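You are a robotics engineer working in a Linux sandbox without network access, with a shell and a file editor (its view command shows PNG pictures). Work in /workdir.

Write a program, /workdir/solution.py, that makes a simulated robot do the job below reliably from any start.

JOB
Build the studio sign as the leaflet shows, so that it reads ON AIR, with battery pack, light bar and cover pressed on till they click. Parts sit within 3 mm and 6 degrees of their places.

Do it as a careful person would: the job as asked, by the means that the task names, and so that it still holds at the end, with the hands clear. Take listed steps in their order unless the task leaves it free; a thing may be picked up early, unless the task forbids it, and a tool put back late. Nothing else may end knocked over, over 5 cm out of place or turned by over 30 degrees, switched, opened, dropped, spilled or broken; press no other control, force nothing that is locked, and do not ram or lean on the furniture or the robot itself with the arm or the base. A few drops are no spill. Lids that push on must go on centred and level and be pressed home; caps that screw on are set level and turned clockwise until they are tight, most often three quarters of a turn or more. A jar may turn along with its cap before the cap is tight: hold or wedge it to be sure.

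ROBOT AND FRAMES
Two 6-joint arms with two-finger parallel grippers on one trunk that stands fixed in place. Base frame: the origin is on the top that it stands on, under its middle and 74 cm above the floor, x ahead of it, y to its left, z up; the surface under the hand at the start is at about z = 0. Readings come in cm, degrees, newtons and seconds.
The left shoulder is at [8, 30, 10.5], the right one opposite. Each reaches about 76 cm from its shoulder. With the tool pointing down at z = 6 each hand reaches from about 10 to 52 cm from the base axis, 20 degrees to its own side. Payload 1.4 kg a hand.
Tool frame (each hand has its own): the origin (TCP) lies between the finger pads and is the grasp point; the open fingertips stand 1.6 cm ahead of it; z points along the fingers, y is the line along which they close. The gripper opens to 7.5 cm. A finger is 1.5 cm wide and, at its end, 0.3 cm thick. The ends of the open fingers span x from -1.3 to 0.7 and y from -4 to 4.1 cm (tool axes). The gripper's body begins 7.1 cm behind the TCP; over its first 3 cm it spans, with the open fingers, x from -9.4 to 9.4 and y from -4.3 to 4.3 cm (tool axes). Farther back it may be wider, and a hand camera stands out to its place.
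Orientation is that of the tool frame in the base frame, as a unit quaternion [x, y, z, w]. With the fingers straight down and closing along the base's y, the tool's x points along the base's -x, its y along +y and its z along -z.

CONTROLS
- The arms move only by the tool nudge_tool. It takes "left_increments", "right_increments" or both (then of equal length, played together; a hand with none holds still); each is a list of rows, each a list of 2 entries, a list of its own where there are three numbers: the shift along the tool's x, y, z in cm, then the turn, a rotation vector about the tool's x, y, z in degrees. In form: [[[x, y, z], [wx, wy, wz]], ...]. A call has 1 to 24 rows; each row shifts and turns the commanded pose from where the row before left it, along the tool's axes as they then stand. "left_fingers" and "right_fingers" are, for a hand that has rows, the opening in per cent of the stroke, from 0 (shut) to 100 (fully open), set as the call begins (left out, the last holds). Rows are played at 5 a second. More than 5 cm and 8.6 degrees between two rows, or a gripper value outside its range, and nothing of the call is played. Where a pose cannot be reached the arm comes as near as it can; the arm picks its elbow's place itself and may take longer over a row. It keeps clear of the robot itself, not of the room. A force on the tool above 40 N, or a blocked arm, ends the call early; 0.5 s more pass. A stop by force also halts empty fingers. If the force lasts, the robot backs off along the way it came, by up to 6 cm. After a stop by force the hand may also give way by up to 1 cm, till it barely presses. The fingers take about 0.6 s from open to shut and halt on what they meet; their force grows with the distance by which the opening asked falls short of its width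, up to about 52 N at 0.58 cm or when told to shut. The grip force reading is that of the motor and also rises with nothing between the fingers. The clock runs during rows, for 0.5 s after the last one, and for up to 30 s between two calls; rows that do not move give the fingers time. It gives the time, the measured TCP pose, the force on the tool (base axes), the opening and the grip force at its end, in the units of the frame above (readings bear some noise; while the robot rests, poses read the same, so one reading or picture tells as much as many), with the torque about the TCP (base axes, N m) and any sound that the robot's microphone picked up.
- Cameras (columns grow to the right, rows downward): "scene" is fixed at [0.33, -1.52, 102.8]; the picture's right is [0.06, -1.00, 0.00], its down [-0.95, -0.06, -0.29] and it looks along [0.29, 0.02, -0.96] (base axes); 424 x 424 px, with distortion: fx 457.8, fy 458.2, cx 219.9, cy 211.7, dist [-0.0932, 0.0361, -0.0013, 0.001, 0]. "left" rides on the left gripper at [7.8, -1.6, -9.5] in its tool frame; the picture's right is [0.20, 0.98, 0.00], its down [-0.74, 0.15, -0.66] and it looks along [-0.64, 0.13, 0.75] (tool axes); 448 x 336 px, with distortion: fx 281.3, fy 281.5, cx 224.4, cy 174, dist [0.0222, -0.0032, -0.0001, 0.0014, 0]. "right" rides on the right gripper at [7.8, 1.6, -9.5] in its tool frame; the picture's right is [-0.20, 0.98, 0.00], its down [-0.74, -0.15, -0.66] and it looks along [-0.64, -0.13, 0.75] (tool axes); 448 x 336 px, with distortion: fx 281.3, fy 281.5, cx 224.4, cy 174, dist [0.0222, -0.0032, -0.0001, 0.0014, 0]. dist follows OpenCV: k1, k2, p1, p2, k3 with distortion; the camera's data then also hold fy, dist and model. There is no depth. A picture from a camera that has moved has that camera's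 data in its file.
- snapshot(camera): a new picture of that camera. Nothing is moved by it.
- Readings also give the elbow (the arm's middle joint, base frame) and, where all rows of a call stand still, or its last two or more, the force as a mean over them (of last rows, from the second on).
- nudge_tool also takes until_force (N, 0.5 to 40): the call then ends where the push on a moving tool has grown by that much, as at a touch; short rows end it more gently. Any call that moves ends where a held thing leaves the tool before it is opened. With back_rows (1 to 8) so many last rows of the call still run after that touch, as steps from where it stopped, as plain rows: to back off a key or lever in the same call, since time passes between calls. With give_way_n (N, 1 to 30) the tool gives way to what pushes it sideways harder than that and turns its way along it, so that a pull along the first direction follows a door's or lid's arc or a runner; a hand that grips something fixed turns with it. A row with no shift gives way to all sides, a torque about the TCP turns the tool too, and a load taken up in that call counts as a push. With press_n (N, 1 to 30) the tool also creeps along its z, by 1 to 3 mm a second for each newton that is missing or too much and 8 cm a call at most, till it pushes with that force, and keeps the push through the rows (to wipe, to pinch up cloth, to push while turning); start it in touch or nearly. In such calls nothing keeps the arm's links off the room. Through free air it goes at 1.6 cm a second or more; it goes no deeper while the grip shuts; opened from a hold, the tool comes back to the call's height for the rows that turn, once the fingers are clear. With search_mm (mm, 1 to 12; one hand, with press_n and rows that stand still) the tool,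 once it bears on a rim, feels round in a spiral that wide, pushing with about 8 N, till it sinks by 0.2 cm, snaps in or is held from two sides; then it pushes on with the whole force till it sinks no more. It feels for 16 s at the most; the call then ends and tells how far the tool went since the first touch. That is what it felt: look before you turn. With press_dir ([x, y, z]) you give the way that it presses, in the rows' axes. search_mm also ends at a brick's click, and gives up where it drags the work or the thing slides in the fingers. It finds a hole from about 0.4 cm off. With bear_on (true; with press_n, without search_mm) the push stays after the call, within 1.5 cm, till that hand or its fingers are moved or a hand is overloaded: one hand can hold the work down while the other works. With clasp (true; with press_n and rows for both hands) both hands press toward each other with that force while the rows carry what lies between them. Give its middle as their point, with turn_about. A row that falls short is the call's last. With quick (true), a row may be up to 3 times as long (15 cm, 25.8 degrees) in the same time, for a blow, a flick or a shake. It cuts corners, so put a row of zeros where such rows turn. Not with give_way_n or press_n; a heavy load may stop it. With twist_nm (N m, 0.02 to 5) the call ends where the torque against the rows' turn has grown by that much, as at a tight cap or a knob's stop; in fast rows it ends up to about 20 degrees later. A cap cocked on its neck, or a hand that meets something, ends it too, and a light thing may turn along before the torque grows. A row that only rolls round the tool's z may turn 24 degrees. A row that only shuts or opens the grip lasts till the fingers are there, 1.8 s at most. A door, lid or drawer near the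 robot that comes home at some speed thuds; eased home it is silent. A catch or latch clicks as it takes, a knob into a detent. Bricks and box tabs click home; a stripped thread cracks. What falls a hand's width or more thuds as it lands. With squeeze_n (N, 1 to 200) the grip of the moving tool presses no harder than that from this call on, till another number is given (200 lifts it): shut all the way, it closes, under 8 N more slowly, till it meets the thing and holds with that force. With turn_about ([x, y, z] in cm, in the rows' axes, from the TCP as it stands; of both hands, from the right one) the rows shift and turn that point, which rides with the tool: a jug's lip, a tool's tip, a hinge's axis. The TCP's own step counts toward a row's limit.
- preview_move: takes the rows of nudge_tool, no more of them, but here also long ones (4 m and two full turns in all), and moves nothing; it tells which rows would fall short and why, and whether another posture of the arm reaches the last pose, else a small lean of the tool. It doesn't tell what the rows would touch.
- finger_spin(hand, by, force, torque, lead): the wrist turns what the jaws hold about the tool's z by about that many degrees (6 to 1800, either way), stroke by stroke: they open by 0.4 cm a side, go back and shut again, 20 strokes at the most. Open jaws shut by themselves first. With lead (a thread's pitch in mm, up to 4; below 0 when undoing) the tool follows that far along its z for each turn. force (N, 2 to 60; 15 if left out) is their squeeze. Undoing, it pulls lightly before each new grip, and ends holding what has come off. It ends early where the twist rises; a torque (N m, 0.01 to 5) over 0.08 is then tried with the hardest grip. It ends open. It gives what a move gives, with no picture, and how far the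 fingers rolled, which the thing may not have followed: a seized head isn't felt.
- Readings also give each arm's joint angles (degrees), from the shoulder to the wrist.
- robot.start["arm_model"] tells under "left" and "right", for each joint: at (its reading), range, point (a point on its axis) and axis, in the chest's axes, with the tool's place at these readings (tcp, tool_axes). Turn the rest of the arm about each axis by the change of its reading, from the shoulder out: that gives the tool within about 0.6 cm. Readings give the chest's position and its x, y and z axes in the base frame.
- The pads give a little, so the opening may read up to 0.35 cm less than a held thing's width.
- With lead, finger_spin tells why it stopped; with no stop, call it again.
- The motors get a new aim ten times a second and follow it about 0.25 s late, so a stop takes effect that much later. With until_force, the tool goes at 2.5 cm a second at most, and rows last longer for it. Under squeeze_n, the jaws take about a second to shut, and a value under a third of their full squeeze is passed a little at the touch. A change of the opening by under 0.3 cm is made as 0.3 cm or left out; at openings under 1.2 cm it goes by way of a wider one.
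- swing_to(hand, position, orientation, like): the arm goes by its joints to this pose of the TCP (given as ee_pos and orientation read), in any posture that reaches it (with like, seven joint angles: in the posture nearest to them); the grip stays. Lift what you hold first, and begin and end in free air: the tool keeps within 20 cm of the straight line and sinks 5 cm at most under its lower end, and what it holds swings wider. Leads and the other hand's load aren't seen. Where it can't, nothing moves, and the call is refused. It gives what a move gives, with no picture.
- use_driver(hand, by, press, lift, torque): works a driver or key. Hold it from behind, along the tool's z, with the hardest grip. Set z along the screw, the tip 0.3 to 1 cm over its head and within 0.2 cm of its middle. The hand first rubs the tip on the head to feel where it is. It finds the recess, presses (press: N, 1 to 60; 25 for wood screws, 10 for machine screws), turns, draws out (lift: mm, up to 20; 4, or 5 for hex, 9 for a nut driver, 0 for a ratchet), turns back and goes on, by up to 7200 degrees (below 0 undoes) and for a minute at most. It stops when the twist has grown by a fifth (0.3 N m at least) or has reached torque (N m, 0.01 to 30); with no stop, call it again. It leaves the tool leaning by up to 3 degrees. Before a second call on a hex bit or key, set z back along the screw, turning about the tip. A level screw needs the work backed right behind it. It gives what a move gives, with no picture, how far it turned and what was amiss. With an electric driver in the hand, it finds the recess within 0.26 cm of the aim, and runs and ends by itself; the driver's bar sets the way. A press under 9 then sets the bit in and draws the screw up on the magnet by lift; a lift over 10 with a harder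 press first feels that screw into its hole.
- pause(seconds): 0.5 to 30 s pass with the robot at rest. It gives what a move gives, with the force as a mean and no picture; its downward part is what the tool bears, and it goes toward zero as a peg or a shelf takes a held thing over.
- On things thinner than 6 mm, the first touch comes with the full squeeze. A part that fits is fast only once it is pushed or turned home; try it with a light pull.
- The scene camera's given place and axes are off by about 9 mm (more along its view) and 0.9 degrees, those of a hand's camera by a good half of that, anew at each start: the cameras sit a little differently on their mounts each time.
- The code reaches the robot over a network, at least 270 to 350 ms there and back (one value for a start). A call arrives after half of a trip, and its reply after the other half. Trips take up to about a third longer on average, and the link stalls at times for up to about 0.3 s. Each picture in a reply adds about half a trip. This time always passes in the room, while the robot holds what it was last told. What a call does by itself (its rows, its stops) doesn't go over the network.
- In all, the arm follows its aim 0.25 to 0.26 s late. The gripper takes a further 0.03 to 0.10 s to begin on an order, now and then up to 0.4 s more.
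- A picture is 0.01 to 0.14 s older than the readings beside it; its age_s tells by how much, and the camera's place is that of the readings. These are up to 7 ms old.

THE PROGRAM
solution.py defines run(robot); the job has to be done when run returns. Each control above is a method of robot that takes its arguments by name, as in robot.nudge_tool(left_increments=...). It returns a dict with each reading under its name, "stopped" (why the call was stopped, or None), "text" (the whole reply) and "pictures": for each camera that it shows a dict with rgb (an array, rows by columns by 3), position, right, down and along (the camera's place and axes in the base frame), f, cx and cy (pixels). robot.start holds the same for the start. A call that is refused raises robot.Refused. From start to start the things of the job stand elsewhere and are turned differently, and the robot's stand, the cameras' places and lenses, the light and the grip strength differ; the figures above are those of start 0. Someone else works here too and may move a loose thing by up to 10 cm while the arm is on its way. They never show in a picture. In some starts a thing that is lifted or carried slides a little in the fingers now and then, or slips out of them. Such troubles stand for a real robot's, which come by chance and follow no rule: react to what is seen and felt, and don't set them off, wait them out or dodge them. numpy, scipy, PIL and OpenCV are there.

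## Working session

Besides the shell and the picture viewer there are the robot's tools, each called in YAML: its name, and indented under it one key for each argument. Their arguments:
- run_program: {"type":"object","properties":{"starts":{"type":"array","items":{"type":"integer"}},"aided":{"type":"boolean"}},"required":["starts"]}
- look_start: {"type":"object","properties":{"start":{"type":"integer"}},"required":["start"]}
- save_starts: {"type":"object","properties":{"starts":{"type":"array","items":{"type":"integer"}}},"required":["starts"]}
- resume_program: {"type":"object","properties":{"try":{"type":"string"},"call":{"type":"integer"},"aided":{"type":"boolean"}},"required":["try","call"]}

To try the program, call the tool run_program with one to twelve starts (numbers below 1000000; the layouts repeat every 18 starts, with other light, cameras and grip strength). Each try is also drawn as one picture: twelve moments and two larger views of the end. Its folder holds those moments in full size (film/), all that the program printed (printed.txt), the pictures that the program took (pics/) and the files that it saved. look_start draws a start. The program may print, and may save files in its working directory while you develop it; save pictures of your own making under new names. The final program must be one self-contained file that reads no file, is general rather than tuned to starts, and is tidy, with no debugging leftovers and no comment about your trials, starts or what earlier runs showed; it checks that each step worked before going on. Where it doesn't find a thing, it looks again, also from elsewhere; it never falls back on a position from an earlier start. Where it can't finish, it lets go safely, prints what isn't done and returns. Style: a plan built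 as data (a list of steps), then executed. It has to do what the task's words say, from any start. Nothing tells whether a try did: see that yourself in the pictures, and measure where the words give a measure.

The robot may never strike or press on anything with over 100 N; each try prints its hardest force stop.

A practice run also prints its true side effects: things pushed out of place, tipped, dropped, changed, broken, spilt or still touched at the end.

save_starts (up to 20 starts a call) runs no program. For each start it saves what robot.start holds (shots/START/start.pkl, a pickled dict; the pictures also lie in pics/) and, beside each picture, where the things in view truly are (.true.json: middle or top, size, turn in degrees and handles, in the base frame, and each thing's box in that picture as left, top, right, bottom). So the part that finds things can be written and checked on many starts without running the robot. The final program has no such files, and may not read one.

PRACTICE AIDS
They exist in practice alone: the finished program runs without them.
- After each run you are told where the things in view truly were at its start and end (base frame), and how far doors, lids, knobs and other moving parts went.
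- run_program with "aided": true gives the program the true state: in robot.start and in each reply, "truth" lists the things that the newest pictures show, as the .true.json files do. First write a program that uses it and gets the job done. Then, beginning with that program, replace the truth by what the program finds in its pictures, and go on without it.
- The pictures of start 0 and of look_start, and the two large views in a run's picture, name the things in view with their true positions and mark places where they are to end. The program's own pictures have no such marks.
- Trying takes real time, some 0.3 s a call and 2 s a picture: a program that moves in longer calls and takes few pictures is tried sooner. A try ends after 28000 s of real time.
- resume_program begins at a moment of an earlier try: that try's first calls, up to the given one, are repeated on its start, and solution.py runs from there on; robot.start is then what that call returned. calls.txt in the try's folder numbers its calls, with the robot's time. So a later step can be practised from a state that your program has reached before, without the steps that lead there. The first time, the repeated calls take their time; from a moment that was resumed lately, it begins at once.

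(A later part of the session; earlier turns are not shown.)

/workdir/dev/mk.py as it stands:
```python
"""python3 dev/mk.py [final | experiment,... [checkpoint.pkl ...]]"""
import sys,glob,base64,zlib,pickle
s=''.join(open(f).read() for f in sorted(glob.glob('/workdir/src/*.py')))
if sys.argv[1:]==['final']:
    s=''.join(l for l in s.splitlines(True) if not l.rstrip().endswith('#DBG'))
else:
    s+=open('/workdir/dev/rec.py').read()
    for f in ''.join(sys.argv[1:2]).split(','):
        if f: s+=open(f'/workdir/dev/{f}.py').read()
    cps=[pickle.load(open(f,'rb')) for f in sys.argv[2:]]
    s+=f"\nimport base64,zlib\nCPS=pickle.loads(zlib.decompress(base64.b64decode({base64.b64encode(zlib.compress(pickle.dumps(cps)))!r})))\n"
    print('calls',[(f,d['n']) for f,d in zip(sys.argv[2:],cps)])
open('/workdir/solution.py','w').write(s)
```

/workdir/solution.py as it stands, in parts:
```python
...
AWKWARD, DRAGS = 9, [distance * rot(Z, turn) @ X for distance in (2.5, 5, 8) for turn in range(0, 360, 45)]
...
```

```bash
cd /workdir; cat src/l_skills.py src/j_plan.py
```

```text
# ---------------------------------------------------------------- handling the parts

TIPS = np.array([(-0.15, -1, 1.6), (-0.15, 1, 1.6), (0, 0, -1.0)])
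IN_OTHER_HAND = [(np.diag([slack] * 3 + [1 + slack] * 3) ** 2, lead) for slack, lead in ((0.2, 0), (0.32, 0.03), (0.55, 0.13))]
TRANSFERS, HOLD_SEEN, DRAG_FORCE = 6, 0.41, 6


def underside(part):
    return part.shape.corners[::2]


class Hands:
    """Picks parts up, passes them on and puts them down."""

    def __init__(self, world, eyes, finder, planner):
        self.world, self.eyes, self.finder, self.planner = world, eyes, finder, planner

    def held(self, arm):
        """The present hold as an option for the planner."""
        grasp = copy.copy(arm.grasp)
        grasp.T = inv(arm.hold)
        return Option(0, arm, grasp)

    def watcher(self, arm, place):
        """Takes the other hand to where it sees the held part come down on a place; None if it cannot get there."""
        part = arm.part
        keep_clear = [b for h in (0, part.depth + 3) for b in arm.boxes(arm.joints(arm.tool_for(shift(0, 0, h) @ place)))]
        low = apply(shift(0, 0, part.depth + 0.5) @ place, underside(part))
        points = np.vstack([low, (low + low.mean(0)) / 2, low + (0, 0, part.shape.high[2] / 2)])
        return self.eyes.go_to_see([self.world.other(arm)], points, 26 if part.long else 20,
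                                   lambda sight: 10 * (np.abs(sight @ place[:3, 1]) - 0.7) ** 2 + 10 * (sight[:, 2] + 0.55) ** 2,
                                   [part], keep_clear)

    def check_hold(self, arm, slack, watcher=None):
        """Looks how the part sits in the hand; tells whether it is clearly seen there. A long slide needs good evidence."""
        part, views = arm.part, [self.eyes.look(eye) for eye in (arm, watcher) if eye]
        if part.tall and not watcher:
            views.append(self.eyes.scene())
        h0 = arm.hold  #DBG
        hold, fit = self.eyes.measure_held(arm, views, slack)
        for more, lead, least in ((0.25, 0.03, 0), (0.65, 0.2, 0.58)):
            wider = self.eyes.measure_held(arm, views, slack + more)
            if wider[1] > max(least, fit + lead):
                print('  narrow %.2f wide %.2f' % (fit, wider[1]), more)  #DBG
                hold, fit = wider
        if fit > HOLD_SEEN:
            arm.hold = hold
        print('  hold', ' '.join('%.2f' % v.fit for v in views), 'fit %.2f' % fit, untwist(arm.hold @ inv(h0), h0[:3, 3]), off_truth(part, arm.pose() @ arm.hold))  #DBG
        if part.lamps is not None and fit > 0.45:
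            lit = glow(views[0], part, arm.pose() @ arm.hold, self.eyes.occluders([part]))
            print('  glow', lit)  #DBG
            if lit < -0.8:
                arm.hold, arm.grasp = arm.hold @ part.upside_down, copy.copy(arm.grasp)
                arm.grasp.T = part.upside_down @ arm.grasp.T
                raise Trouble(f"the {part.name} is held the wrong way up")
        return fit > HOLD_SEEN

    def grip(self, part, option, sight):
        """Lines the open hand up with the part as sight finds it in a view, closes in and shuts the fingers on it."""
        arm, grasp = option.arm, option.grasp
        for _ in range(3):
            place = sight(self.eyes.look(arm))
            tools = self.planner.ways_in(part, grasp, place, option.lean)
            if np.linalg.norm((apply(inv(tools[-1]) @ arm.pose(), FINGERTIP) - FINGERTIP)[:2]) < 0.35:
                break
            arm.slide(tools[-1])
        for goal, step in ((tools[1], 0.7), (tools[0], 0.35)):
            arm.slide(goal, step=step)
            if (inv(goal) @ arm.pose())[2, 3] < -0.8:
                arm.relax()
                arm.slide(tools[-1])
                raise Trouble(f"something is in the way of the {arm.side} hand")
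        arm.settle(tools[0], TIPS, 0.15, 2)
        arm.fingers(0)
        print('  closed', grasp.width, arm.opening, untwist(inv(grasp.T) @ inv(place) @ arm.pose(), FINGERTIP))  #DBG
        if not max(-0.45, -0.6 * grasp.width) < arm.opening - grasp.width < 0.2:
            arm.fingers(min(STROKE, max(arm.opening, grasp.width) + RELEASE_GAP))
            arm.slide(tools[-1])
            raise Trouble(f"the fingers missed the {part.name}")
        arm.part, arm.grasp, arm.hold = part, grasp, grasp.between_pads(inv(arm.pose()) @ place)

    def open_at(self, option, part, place, opening, make_way=2):
        """Takes a hand to where its approach to a part begins."""
        arm = option.arm
        if opening < arm.opening:
            arm.fingers(opening)
        self.world.travel(arm, arm.joints(self.planner.ways_in(part, option.grasp, place, option.lean)[-1]), make_way)
        if opening > arm.opening + 0.2:
            arm.fingers(opening)

    def take(self, part, place, option, opening, sight, make_way):
        """Goes to the part and grips it. A grasp that fails falls from favour."""
        try:
            self.open_at(option, part, place, opening, make_way)
            self.grip(part, option, sight)
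        except Trouble:
            option.grasp.cost += 1.2
            raise
        finally:
            part.doubt = None

    def pick_up(self, part):
        """Lifts the part with the hand and the grasp that best suit its way to its seat; gives that hand."""
        picks = self.planner.picks(part, part.pose, part.grasps)
        drag = self.planner.drag(part, picks)
        if drag:
            print(' drag', drag.arm.side, round(drag.cost, 1), drag.place[:3, 3] - part.pose[:3, 3])  #DBG
            self.drag(part, drag)
            picks = self.planner.picks(part, part.pose, part.grasps)
        move = self.planner.next_move(part, picks)
        print(' pick', move.arm.side, move.move, round(move.cost, 1), move.grasp.width, move.grasp.T[:3, 2], move.arm.reply['t'])  #DBG
        option = next(pick for pick in picks if (pick.arm, pick.grasp) == (move.arm, move.grasp))
        self.take(part, part.pose, option, option.opening, lambda view: self.finder.sight(part, view), 2)
        option.arm.slide(shift(0, 0, LIFT) @ option.arm.pose(), step=0.5)
        return option.arm

    def touch(self, part, option, place):
        """Sets the shut fingertips on the part; gives the pose to draw back to."""
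        arm, tools = option.arm, self.planner.ways_in(part, option.grasp, place)
        self.open_at(option, part, place, 0)
        arm.slide(tools[2])
        self.eyes.look(arm)
        arm.slide(tools[1], step=0.35)
        arm.settle(tools[1], FINGERTIP[None], 0.15, 2)
        arm.slide(shift(0, 0, -0.2) @ tools[0], step=0.25, touching=True)
        return tools[-1]

    def drag(self, part, option):
        """Slides the part along with a fingertip, and looks where it has got to."""
        arm, start, goal = option.arm, part.pose @ option.grasp.T, option.place @ option.grasp.T
        self.touch(part, option, part.pose)
        part.pose, part.doubt = option.place, None
        weight = arm.bias_for(FINGERTIP, -DRAG_FORCE * Z)
        arm.slide(start, start=start, bias=weight)
        print('  drag on', apply(arm.pose(), FINGERTIP), arm.reply[arm.side + '_force'])  #DBG
        arm.slide(goal, start=start, step=0.3, bias=weight + arm.bias_for(FINGERTIP, DRAG_FORCE / 2 * unit((goal - start)[:3, 3])))
        print('  dragged', apply(arm.pose(), FINGERTIP), apply(goal, FINGERTIP), arm.reply[arm.side + '_force'])  #DBG
        arm.relax()
        arm.slide(shift(0, 0, LIFT + 1) @ arm.pose())
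        self.finder.locate(part)

    def let_go(self, arm):
        part, grasp = arm.part, self.held(arm).grasp
        part.pose, part.doubt, arm.part = arm.pose() @ arm.hold, LEVEL + PROPPED / 4, None
        arm.fingers(min(STROKE, grasp.width + RELEASE_GAP))
        arm.slide(arm.pose() @ shift(0, 0, -stand_off(part, grasp)), step=0.5)

    def set_down(self, arm, place):
        part = arm.part
        self.world.travel(arm, arm.joints(arm.tool_for(shift(0, 0, LIFT) @ place)))
        self.check_hold(arm, 0.25)
        arm.slide(arm.tool_for(shift(0, 0, 0.8) @ place))
        arm.slide(arm.tool_for(shift(0, 0, -0.2) @ place), step=0.2, touching=True)
        print('  down', untwist(arm.pose() @ arm.hold @ inv(place), place[:3, 3]))  #DBG
        self.let_go(arm)
        part.pose = fallen(part, place)

    def put_aside(self, arm):
        """Sets the held part down wherever there is room for it, from a little higher if the fingers reach beyond it."""
        part, grasp = arm.part, self.held(arm).grasp
        self.planner.survey()
        obstacles = self.world.obstacles([part])
        places = self.planner.spots(part, min(ATTITUDES, key=lambda R: R[2] @ grasp.T[:3, 2]))
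        strains = self.planner.strain(arm, (places @ grasp.T)[:, None])
        for rise in (0, 0.5, 1):
            for place in shift(0, 0, rise) @ places[np.argsort(strains)[:60]]:
                if np.isfinite(self.planner.put(arm, part, grasp, place, LIFT, obstacles)):
                    return self.set_down(arm, place)
        raise Trouble(f"there is no room to put the {part.name} down")

    def hand_over(self, giver, place, option):
        part, sightings = giver.part, []

        def sight(view):
            expected = sightings[-1] if sightings else giver.pose() @ giver.hold
            fits = [(*self.eyes.fit_part(part, expected, [view], doubt), lead) for doubt, lead in IN_OTHER_HAND]
            seen, fit, _ = max(fits, key=lambda found: found[1] - found[2])
            print('  hand-over %.2f fit %.2f' % (view.fit, fit), untwist(seen @ inv(expected), apply(seen, part.middle)), off_truth(part, seen))  #DBG
            if fit > 0.45:
                sightings.append(seen)
            if not sightings:
                raise Trouble(f"the {part.name} is not clearly seen in the {giver.side} hand")
            return sightings[-1]

        self.world.travel(giver, giver.joints(giver.tool_for(place)))
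        self.check_hold(giver, 0.25)
        self.take(part, giver.pose() @ giver.hold, option, min(STROKE, option.grasp.width + APPROACH_GAP), sight, 0)
        self.let_go(giver)

    def bring(self, part):
        """Takes the part, by as many transfers as it needs, into a hand that can seat it; gives that hand and the seat."""
        for _ in range(TRANSFERS):
            arm = self.world.holder(part) or self.pick_up(part)
            move = self.planner.next_move(part, [self.held(arm)] + [Option(15, arm, arm.grasp)] * part.tall)
            print(' move', arm.side, move.move, round(move.cost, 1), arm.grasp.T[:3, 2], arm.reply['t'])  #DBG
            if move.move == "seat":
                return arm, move.seat
            if move.move == "set down":
                self.set_down(arm, move.place)
            else:
                self.hand_over(arm, move.place, move.taker)
        raise Trouble(f"the {part.name} could not be brought to its place")


# ---------------------------------------------------------------- choosing hands and grasps

LIFT, RELEASE_GAP = 3.0, 1.0
FINGER_END = np.array([FINGER["tip in"], FINGER["tip far"]])
APPROACH_GAP = 2.4
PickStyle = collections.namedtuple("PickStyle", "gap lean shallower cost")
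PICK_STYLES = [PickStyle(*style) for style in (
    (APPROACH_GAP, 0, 0, 0), (1.3, 0, 0, 1.5), (1.3, 0, 0.2, 3.5), (1.3, 6, 0, 5), (1.3, -6, 0, 5), (1.3, 0, 0.4, 7),
    (1.2, 12, 0, 10), (1.2, -12, 0, 10), (1.6, 20, 0, 17), (1.6, -20, 0, 17))]
TOUCH = [PickStyle(0, 0, 0, 0)]
AWKWARD, DRAGS = 9, [distance * rot(Z, turn) @ X for distance in (2.5, 5, 8) for turn in range(0, 360, 45)]
ATTITUDES = [np.eye(3)] + [rot(axis, angle) for axis in (X, Y) for angle in (-90, 90)]
MEETING_TURNS = Rotation.random(1500, random_state=1).as_matrix()
MEETING_PLACES = lattice((24, 31), (-9, 0, 9), (21, 28))


def stand_off(part, grasp):
    """How far the hand goes back from a grasp until its fingertips are well clear of the part."""
    return apply(inv(grasp.T), part.shape.corners)[:, 2].min().clip(-4.5, 0) * -1 + 3.6


class Option:
    """One way of doing a move, with its cost."""

    def __init__(self, cost, arm, grasp, **details):
        self.cost, self.arm, self.grasp, self.lean = cost, arm, grasp, np.eye(4)
        self.__dict__.update(details)


def cheapest(options):
    return min(options, key=lambda option: option.cost, default=None)


class Planner:
    """Works out which hand takes a part, how, and whether it must be set down or handed over on its way."""

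    def __init__(self, world):
        self.world = world
        self.rooted = None

    def strain(self, arm, tools):
        """A cost for each run of tool poses (..., k, 4, 4); infinite where one is out of reach."""
        q = arm.joints(tools)
        spare = np.fmin(leeway(q), 1 + (q[..., 2] - JOINT_LOW[2]) / 2).min(-1)
        return np.where(spare > 2, 12 / np.maximum(spare, 2), np.inf)

    def tightness(self, arm, tools, opening, obstacles):
        """A cost for poses that lead away from a part, the first of them at the part; infinite where one collides."""
        centres, radii, _ = self.world.balls(arm, arm.joints(tools), opening)
        radii = radii + 0.4 * (radii > 1.5)
        obstacles = obstacles + self.rooted[self.world.other(arm).side]
        room = np.minimum(clearance(centres, radii, obstacles, 2), self.world.own_clearance(arm, centres, radii))
        return math.inf if room.min() < 0.1 or room[-1] < 0.4 else 1.2 / (room[1:].min() + 0.15)

    def ways_in(self, part, grasp, place, lean=np.eye(4)):
        back = stand_off(part, grasp)
        return np.array([place @ grasp.T @ lean @ shift(0, 0, -d) for d in (0, 1, (1 + back) / 2, back)])

    def pick(self, arm, part, grasp, place, obstacles, styles):
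        """The grasp as an option, with a narrower opening, a shallower grip or a sideways lean if the room calls for it.

        Both fingers must reach down past the part's top, and the camera should see the part as the hand comes.
        """
        if (place @ grasp.T)[2, 2] > -0.3:
            return None
        points = apply(place, 0.8 * part.shape.corners + 0.2 * part.middle)
        overlap = apply(place, part.shape.corners)[:, 2].max() - apply(place @ grasp.T, FINGER_END)[:, 2].min()
        best = None
        for style in styles:
            if best and grasp.cost + style.cost > best.cost:
                break
            opening, slope = min(STROKE, grasp.width + style.gap), math.sin(math.radians(abs(style.lean)))
            if style.cost and overlap - style.shallower - slope * (opening + grasp.width) / 2 < 0.3:
                continue
            lean = turn_at(rot(X, style.lean), FINGERTIP) @ shift(0, 0, -style.shallower - slope * opening / 2)
            tools = self.ways_in(part, grasp, place, lean)
            cost = grasp.cost + style.cost + self.strain(arm, np.vstack([tools, [shift(0, 0, LIFT) @ tools[0]]]))
            if np.isfinite(cost):
                cost += self.tightness(arm, tools, opening, obstacles)
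            if cost < (best.cost if best else math.inf):
                best = Option(cost, arm, grasp, opening=opening, lean=lean)
        if best:
            eye = apply(self.ways_in(part, grasp, place, best.lean)[-1], arm.mount[:3, 3])
            best.cost += 16 * max(0, screened(obstacles, points, eye).mean() - 0.5)
        return best

    def put(self, arm, part, grasp, place, rise, obstacles):
        """The cost of lowering the part onto a place from rise above it, letting go and drawing back."""
        down = np.array([arm.tool_for(shift(0, 0, h) @ place, part, inv(grasp.T)) for h in (0, 1, rise / 2, rise)])
        away = self.ways_in(part, grasp, place)
        cost = grasp.cost + self.strain(arm, np.vstack([down, away])) + gap(down[-1], away[0])[1] / 2
        if np.isfinite(cost):
            cost += max(0, arm.drag(down[-1]) - 8) / 2
        for tools, opening in ((away, grasp.width + RELEASE_GAP), (down, grasp.width)):
            if np.isfinite(cost):
                cost += self.tightness(arm, tools, opening, obstacles) / 2
        return cost

    def survey(self):
        self.rooted = {side: self.world.rooted(arm) for side, arm in self.world.arms.items()}

    def picks(self, part, place, grasps, styles=PICK_STYLES):
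        self.survey()
        obstacles = self.world.obstacles([part])
        found = [self.pick(arm, part, grasp, place, obstacles, styles) for arm in self.world.arms.values() for grasp in grasps]
        return [option for option in found if option]

    def drag(self, part, picks):
        """If all picks of a low part are awkward, the best way to slide it clear by a fingertip on its top; else None."""
        up, limit = np.round(part.pose[2, :3]), min([pick.cost for pick in picks], default=math.inf)
        if limit < AWKWARD or up @ part.pose[2, :3] / (up @ up) < 0.9 or np.ptp(part.body @ up) > 3:
            return None
        top = min(part.body, key=lambda point: np.linalg.norm(point - part.body.mean(0)) - 20 * point @ up) + 0.1 * up
        touches = [grasp for turn in range(0, 180, 30)
                   for grasp in fan(top, 0, -up, rot(up, turn) @ np.roll(up, 1), 0, 0, (-20, 0, 20))]
        touches = sorted(self.picks(part, part.pose, touches, TOUCH), key=lambda touch: touch.cost)[:8]
        obstacles, balls, best = self.world.obstacles([part]), carried(shift(0, 0, 0.15) @ part.pose, part.balls), None
        for step in DRAGS:
            effort = 3 + np.linalg.norm(step) / 2
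            swept = balls[:, :3] + np.linspace(0.2, 1, 5)[:, None, None] * step
            if effort + 1 < limit and clearance(swept, balls[:, 3], obstacles).min() > -0.15:
                place = fallen(part, shift(step) @ part.pose)
                touch = cheapest(filter(None, (self.pick(t.arm, part, t.grasp, place, obstacles, TOUCH) for t in touches)))
                pick = touch and cheapest(self.picks(part, place, part.grasps, PICK_STYLES[:1]))
                if pick and effort + pick.cost + touch.cost / 4 < limit:
                    limit = effort + pick.cost + touch.cost / 4
                    best = Option(limit, touch.arm, touch.grasp, place=place)
        return best

    def seatings(self, part, holds=None):
        """The ways to seat the part. With holds that are given, it will do to get it nearly home."""
        obstacles, short = self.world.obstacles([part]), shift(0, 0, 0.2 * bool(holds))
        holds = holds or [(arm, grasp) for arm in self.world.arms.values() for grasp in part.grasps]
        found = [cheapest(Option(self.put(arm, part, grasp, short @ seat, part.depth + 2, obstacles) + 1.5 * grasp.cost
                                 + 10 * (part.tall and grasp.T[2, 2] > -0.6), arm, grasp, seat=seat) for seat in part.seats)
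                 for arm, grasp in holds if grasp.T[2, 2] < -0.3]
        return [option for option in found if np.isfinite(option.cost)]

    def spots(self, part, attitude):
        """Free places on the board or the table for the part, turned about the vertical from an attitude."""
        resting = pose(attitude) @ shift(-part.middle)
        resting[2, 3] -= apply(resting, part.shape.corners)[:, 2].min()
        reach = np.linalg.norm(apply(resting, part.shape.corners)[:, :2], axis=1).max()
        points = lattice(np.arange(-24, 12, 2.5), np.arange(-32, 33, 2.5))
        beyond = (np.abs(points) - BOARD_HALF).max(1)
        points = np.column_stack([points, np.where(beyond < 0, BOARD_TOP, 0)])[np.abs(beyond) > min(reach, 3.5) + 0.7]
        turns = np.array([pose(rot(Z, turn)) for turn in range(0, 360, 20)])
        places = np.array([shift(point) @ turns for point in points]).reshape(-1, 4, 4)
        feeler = np.unique(np.round(apply(resting, part.balls[:, :3]) * (1, 1, 0) / 1.5) * 1.5, axis=0) + (0, 0, 2.4)
        centres = feeler @ places[:, :3, :3].transpose(0, 2, 1) + places[:, None, :3, 3]
        obstacles = [b for b in self.world.obstacles([part]) if b is not BOARD]
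        return places[clearance(centres, np.full(len(feeler), 2.3), obstacles) > 0] @ resting

    def relay(self, part, firsts, lasts, attitude=np.eye(3)):
        """The best of the first holds for setting the part down so that one of the last holds can take it up."""
        places, obstacles = self.spots(part, attitude), self.world.obstacles([part])
        firsts, lasts = [sorted((o for o in options if attitude[2] @ o.grasp.T[:3, 2] < -0.3), key=lambda o: o.cost)[:14]
                         for options in (firsts, lasts)]
        if not (len(places) and firsts and lasts):
            return None
        tables = [np.array([o.cost + self.strain(o.arm, (places @ o.grasp.T @ shift(0, 0, -2))[:, None]) for o in options])
                  for options in (firsts, lasts)]
        hope = tables[0].min(0) + tables[1].min(0) + self.world.disfavour(places[:, :3, 0]) / 2
        best = None
        for k in np.argsort(hope)[:60]:
            if not hope[k] < (best.cost - 1.5 if best else math.inf):
                break
            first = cheapest(Option(firsts[i].cost + self.put(firsts[i].arm, part, firsts[i].grasp, places[k], LIFT, obstacles),
                                    firsts[i].arm, firsts[i].grasp) for i in np.argsort(tables[0][:, k])[:3])
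            onward = [(lasts[i].cost, self.pick(lasts[i].arm, part, lasts[i].grasp, places[k], obstacles, PICK_STYLES[:1]))
                      for i in np.argsort(tables[1][:, k])[:3]]
            cost = first.cost + min([c + option.cost for c, option in onward if option], default=math.inf)
            if cost < (best.cost if best else math.inf):
                best = Option(cost, first.arm, first.grasp, move="set down", place=places[k])
        return best

    def hand_gap(self, part, giver, taker):
        """The least gap between two hands on one part, while the one comes and the other leaves."""
        def hand(option, extra, back):
            return carried(option.grasp.T @ shift(0, 0, -back), gripper_balls(option.arm.mount, option.grasp.width + extra))

        holding, taking = hand(giver, 0, 0), hand(taker, 0, 0)
        return min([ball_gap(holding, hand(taker, APPROACH_GAP, back)) for back in (0, 2.5)]
                   + [ball_gap(taking, hand(giver, RELEASE_GAP, back)) for back in (0, 2.5)])

    def meeting(self, part, giver, taker, places, hope, obstacles):
        """The first of the places where both arms are clear of each other and of the room."""
        for k in np.argsort(hope)[:25]:
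            if np.isinf(hope[k]):
                break
            tools = [self.ways_in(part, o.grasp, places[k])[[0, -1]] for o in (giver, taker)]
            if np.isinf(self.strain(giver.arm, tools[0]) + self.strain(taker.arm, tools[1])):
                continue
            postures = [o.arm.joints(T) for o, T in zip((giver, taker), tools)]
            links = [link_boxes(self.world.calibration.forward(o.arm.side, q[0])[1]) for o, q in zip((giver, taker), postures)]
            if all(self.world.room(o.arm, q, o.grasp.width + 2, obstacles + other + grown(other[-1:], self.world.berth() - 1)).min() > 2.5
                   for o, q, other in zip((giver, taker), postures, links[::-1])):
                return k
        return None

    def hand_over(self, part, givers, takers):
        """The best pair of holds, and a place in the air where the part can go from the one to the other.

        The cameras should look down there, away from the leaflet and the wall, which are as white as the letters.
        """
        places = np.tile(np.eye(4), (len(MEETING_PLACES), len(MEETING_TURNS), 1, 1))
        places[..., :3, :3] = MEETING_TURNS
        places[..., :3, 3] = MEETING_PLACES[:, None] - MEETING_TURNS @ part.middle
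        places = (self.world.calibration.base() @ places).reshape(-1, 4, 4)
        obstacles, tables, best = self.world.obstacles([part]), {}, None

        def table(option):
            if option not in tables:
                tools = places @ option.grasp.T
                sight = tools[:, :3, :3] @ unit(FINGERTIP + Z - option.arm.mount[:3, 3])
                tables[option] = (self.strain(option.arm, tools[:, None]) + (1 + tools[:, 2, 2]) ** 2
                                  + 4 * np.maximum(0, sight @ unit(X + Z) + 0.35))
            return tables[option]

        pairs = sorted(((a.cost + b.cost, a, b) for a in givers for b in takers if a.arm is not b.arm), key=lambda p: p[0])
        for cost, giver, taker in pairs[:1500]:
            if best and cost + 3 > best.cost:
                break
            between = self.hand_gap(part, giver, taker)
            if between > 0.5:
                hope = table(giver) + table(taker) + self.world.disfavour(places[:, :3, 0])
                cost += 2 / between
                if cost + hope.min() < (best.cost if best else math.inf):
                    k = self.meeting(part, giver, taker, places, hope, obstacles)
                    if k is not None and cost + hope[k] < (best.cost if best else math.inf):
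                        best = Option(cost + hope[k], giver.arm, giver.grasp, move="hand over", place=places[k], taker=taker)
        return best

    def onward_holds(self, part, seatings):
        """All holds from which one more transfer should lead to a hold for seating."""
        found = []
        for arm in self.world.arms.values():
            takers = sorted((s for s in seatings if s.arm is not arm), key=lambda s: s.cost)[:6]
            for grasp in part.grasps:
                option = Option(grasp.cost + 4, arm, grasp)
                hand = carried(grasp.T, gripper_balls(arm.mount, grasp.width + RELEASE_GAP))
                if (grasp.T[2, 2] < -0.6 and (hand[:, 2] - hand[:, 3]).min() > 0.2
                        or any(self.hand_gap(part, option, taker) > 0.6 for taker in takers)):
                    found.append(option)
        return found

    def next_move(self, part, holds):
        """Of the holds that the part may be in, the best, with what to do next: seat, set down or hand over."""
        self.survey()
        seatings = self.seatings(part)
        options = [Option(hold.cost + s.cost, s.arm, s.grasp, move="seat", seat=s.seat) for hold in holds
                   for s in ([s for s in seatings if (s.arm, s.grasp) == (hold.arm, hold.grasp)]
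                             if hold.grasp in part.grasps else self.seatings(part, [(hold.arm, hold.grasp)]))]

        def consider(search, effort, lasts, *more):
            if holds and lasts and (cheapest(holds).cost + cheapest(lasts).cost + effort + 2
                                    < min([option.cost for option in options], default=math.inf)):
                option = search(part, holds, lasts, *more)
                if option:
                    option.cost += effort
                    options.append(option)

        consider(self.relay, 4, seatings * (not part.tall))
        consider(self.hand_over, 3, seatings)
        if not options:
            onward = self.onward_holds(part, seatings)
            consider(self.relay, 4, onward * (not part.tall), max(ATTITUDES, key=lambda R: R[2] @ part.pose[2, :3]))
            consider(self.hand_over, 3, onward)
        if not options:
            raise Trouble(f"no way to take the {part.name} to its place")
        return cheapest(options)
```

```bash
cd /workdir; python3 dev/mk.py; grep -c "AWKWARD" solution.py; grep -n "AWKWARD *=" solution.py; grep -n "^AWKWARD" solution.py
```

```text
calls []
2
1709:AWKWARD, DRAGS = 9, [distance * rot(Z, turn) @ X for distance in (2.5, 5, 8) for turn in range(0, 360, 45)]
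```

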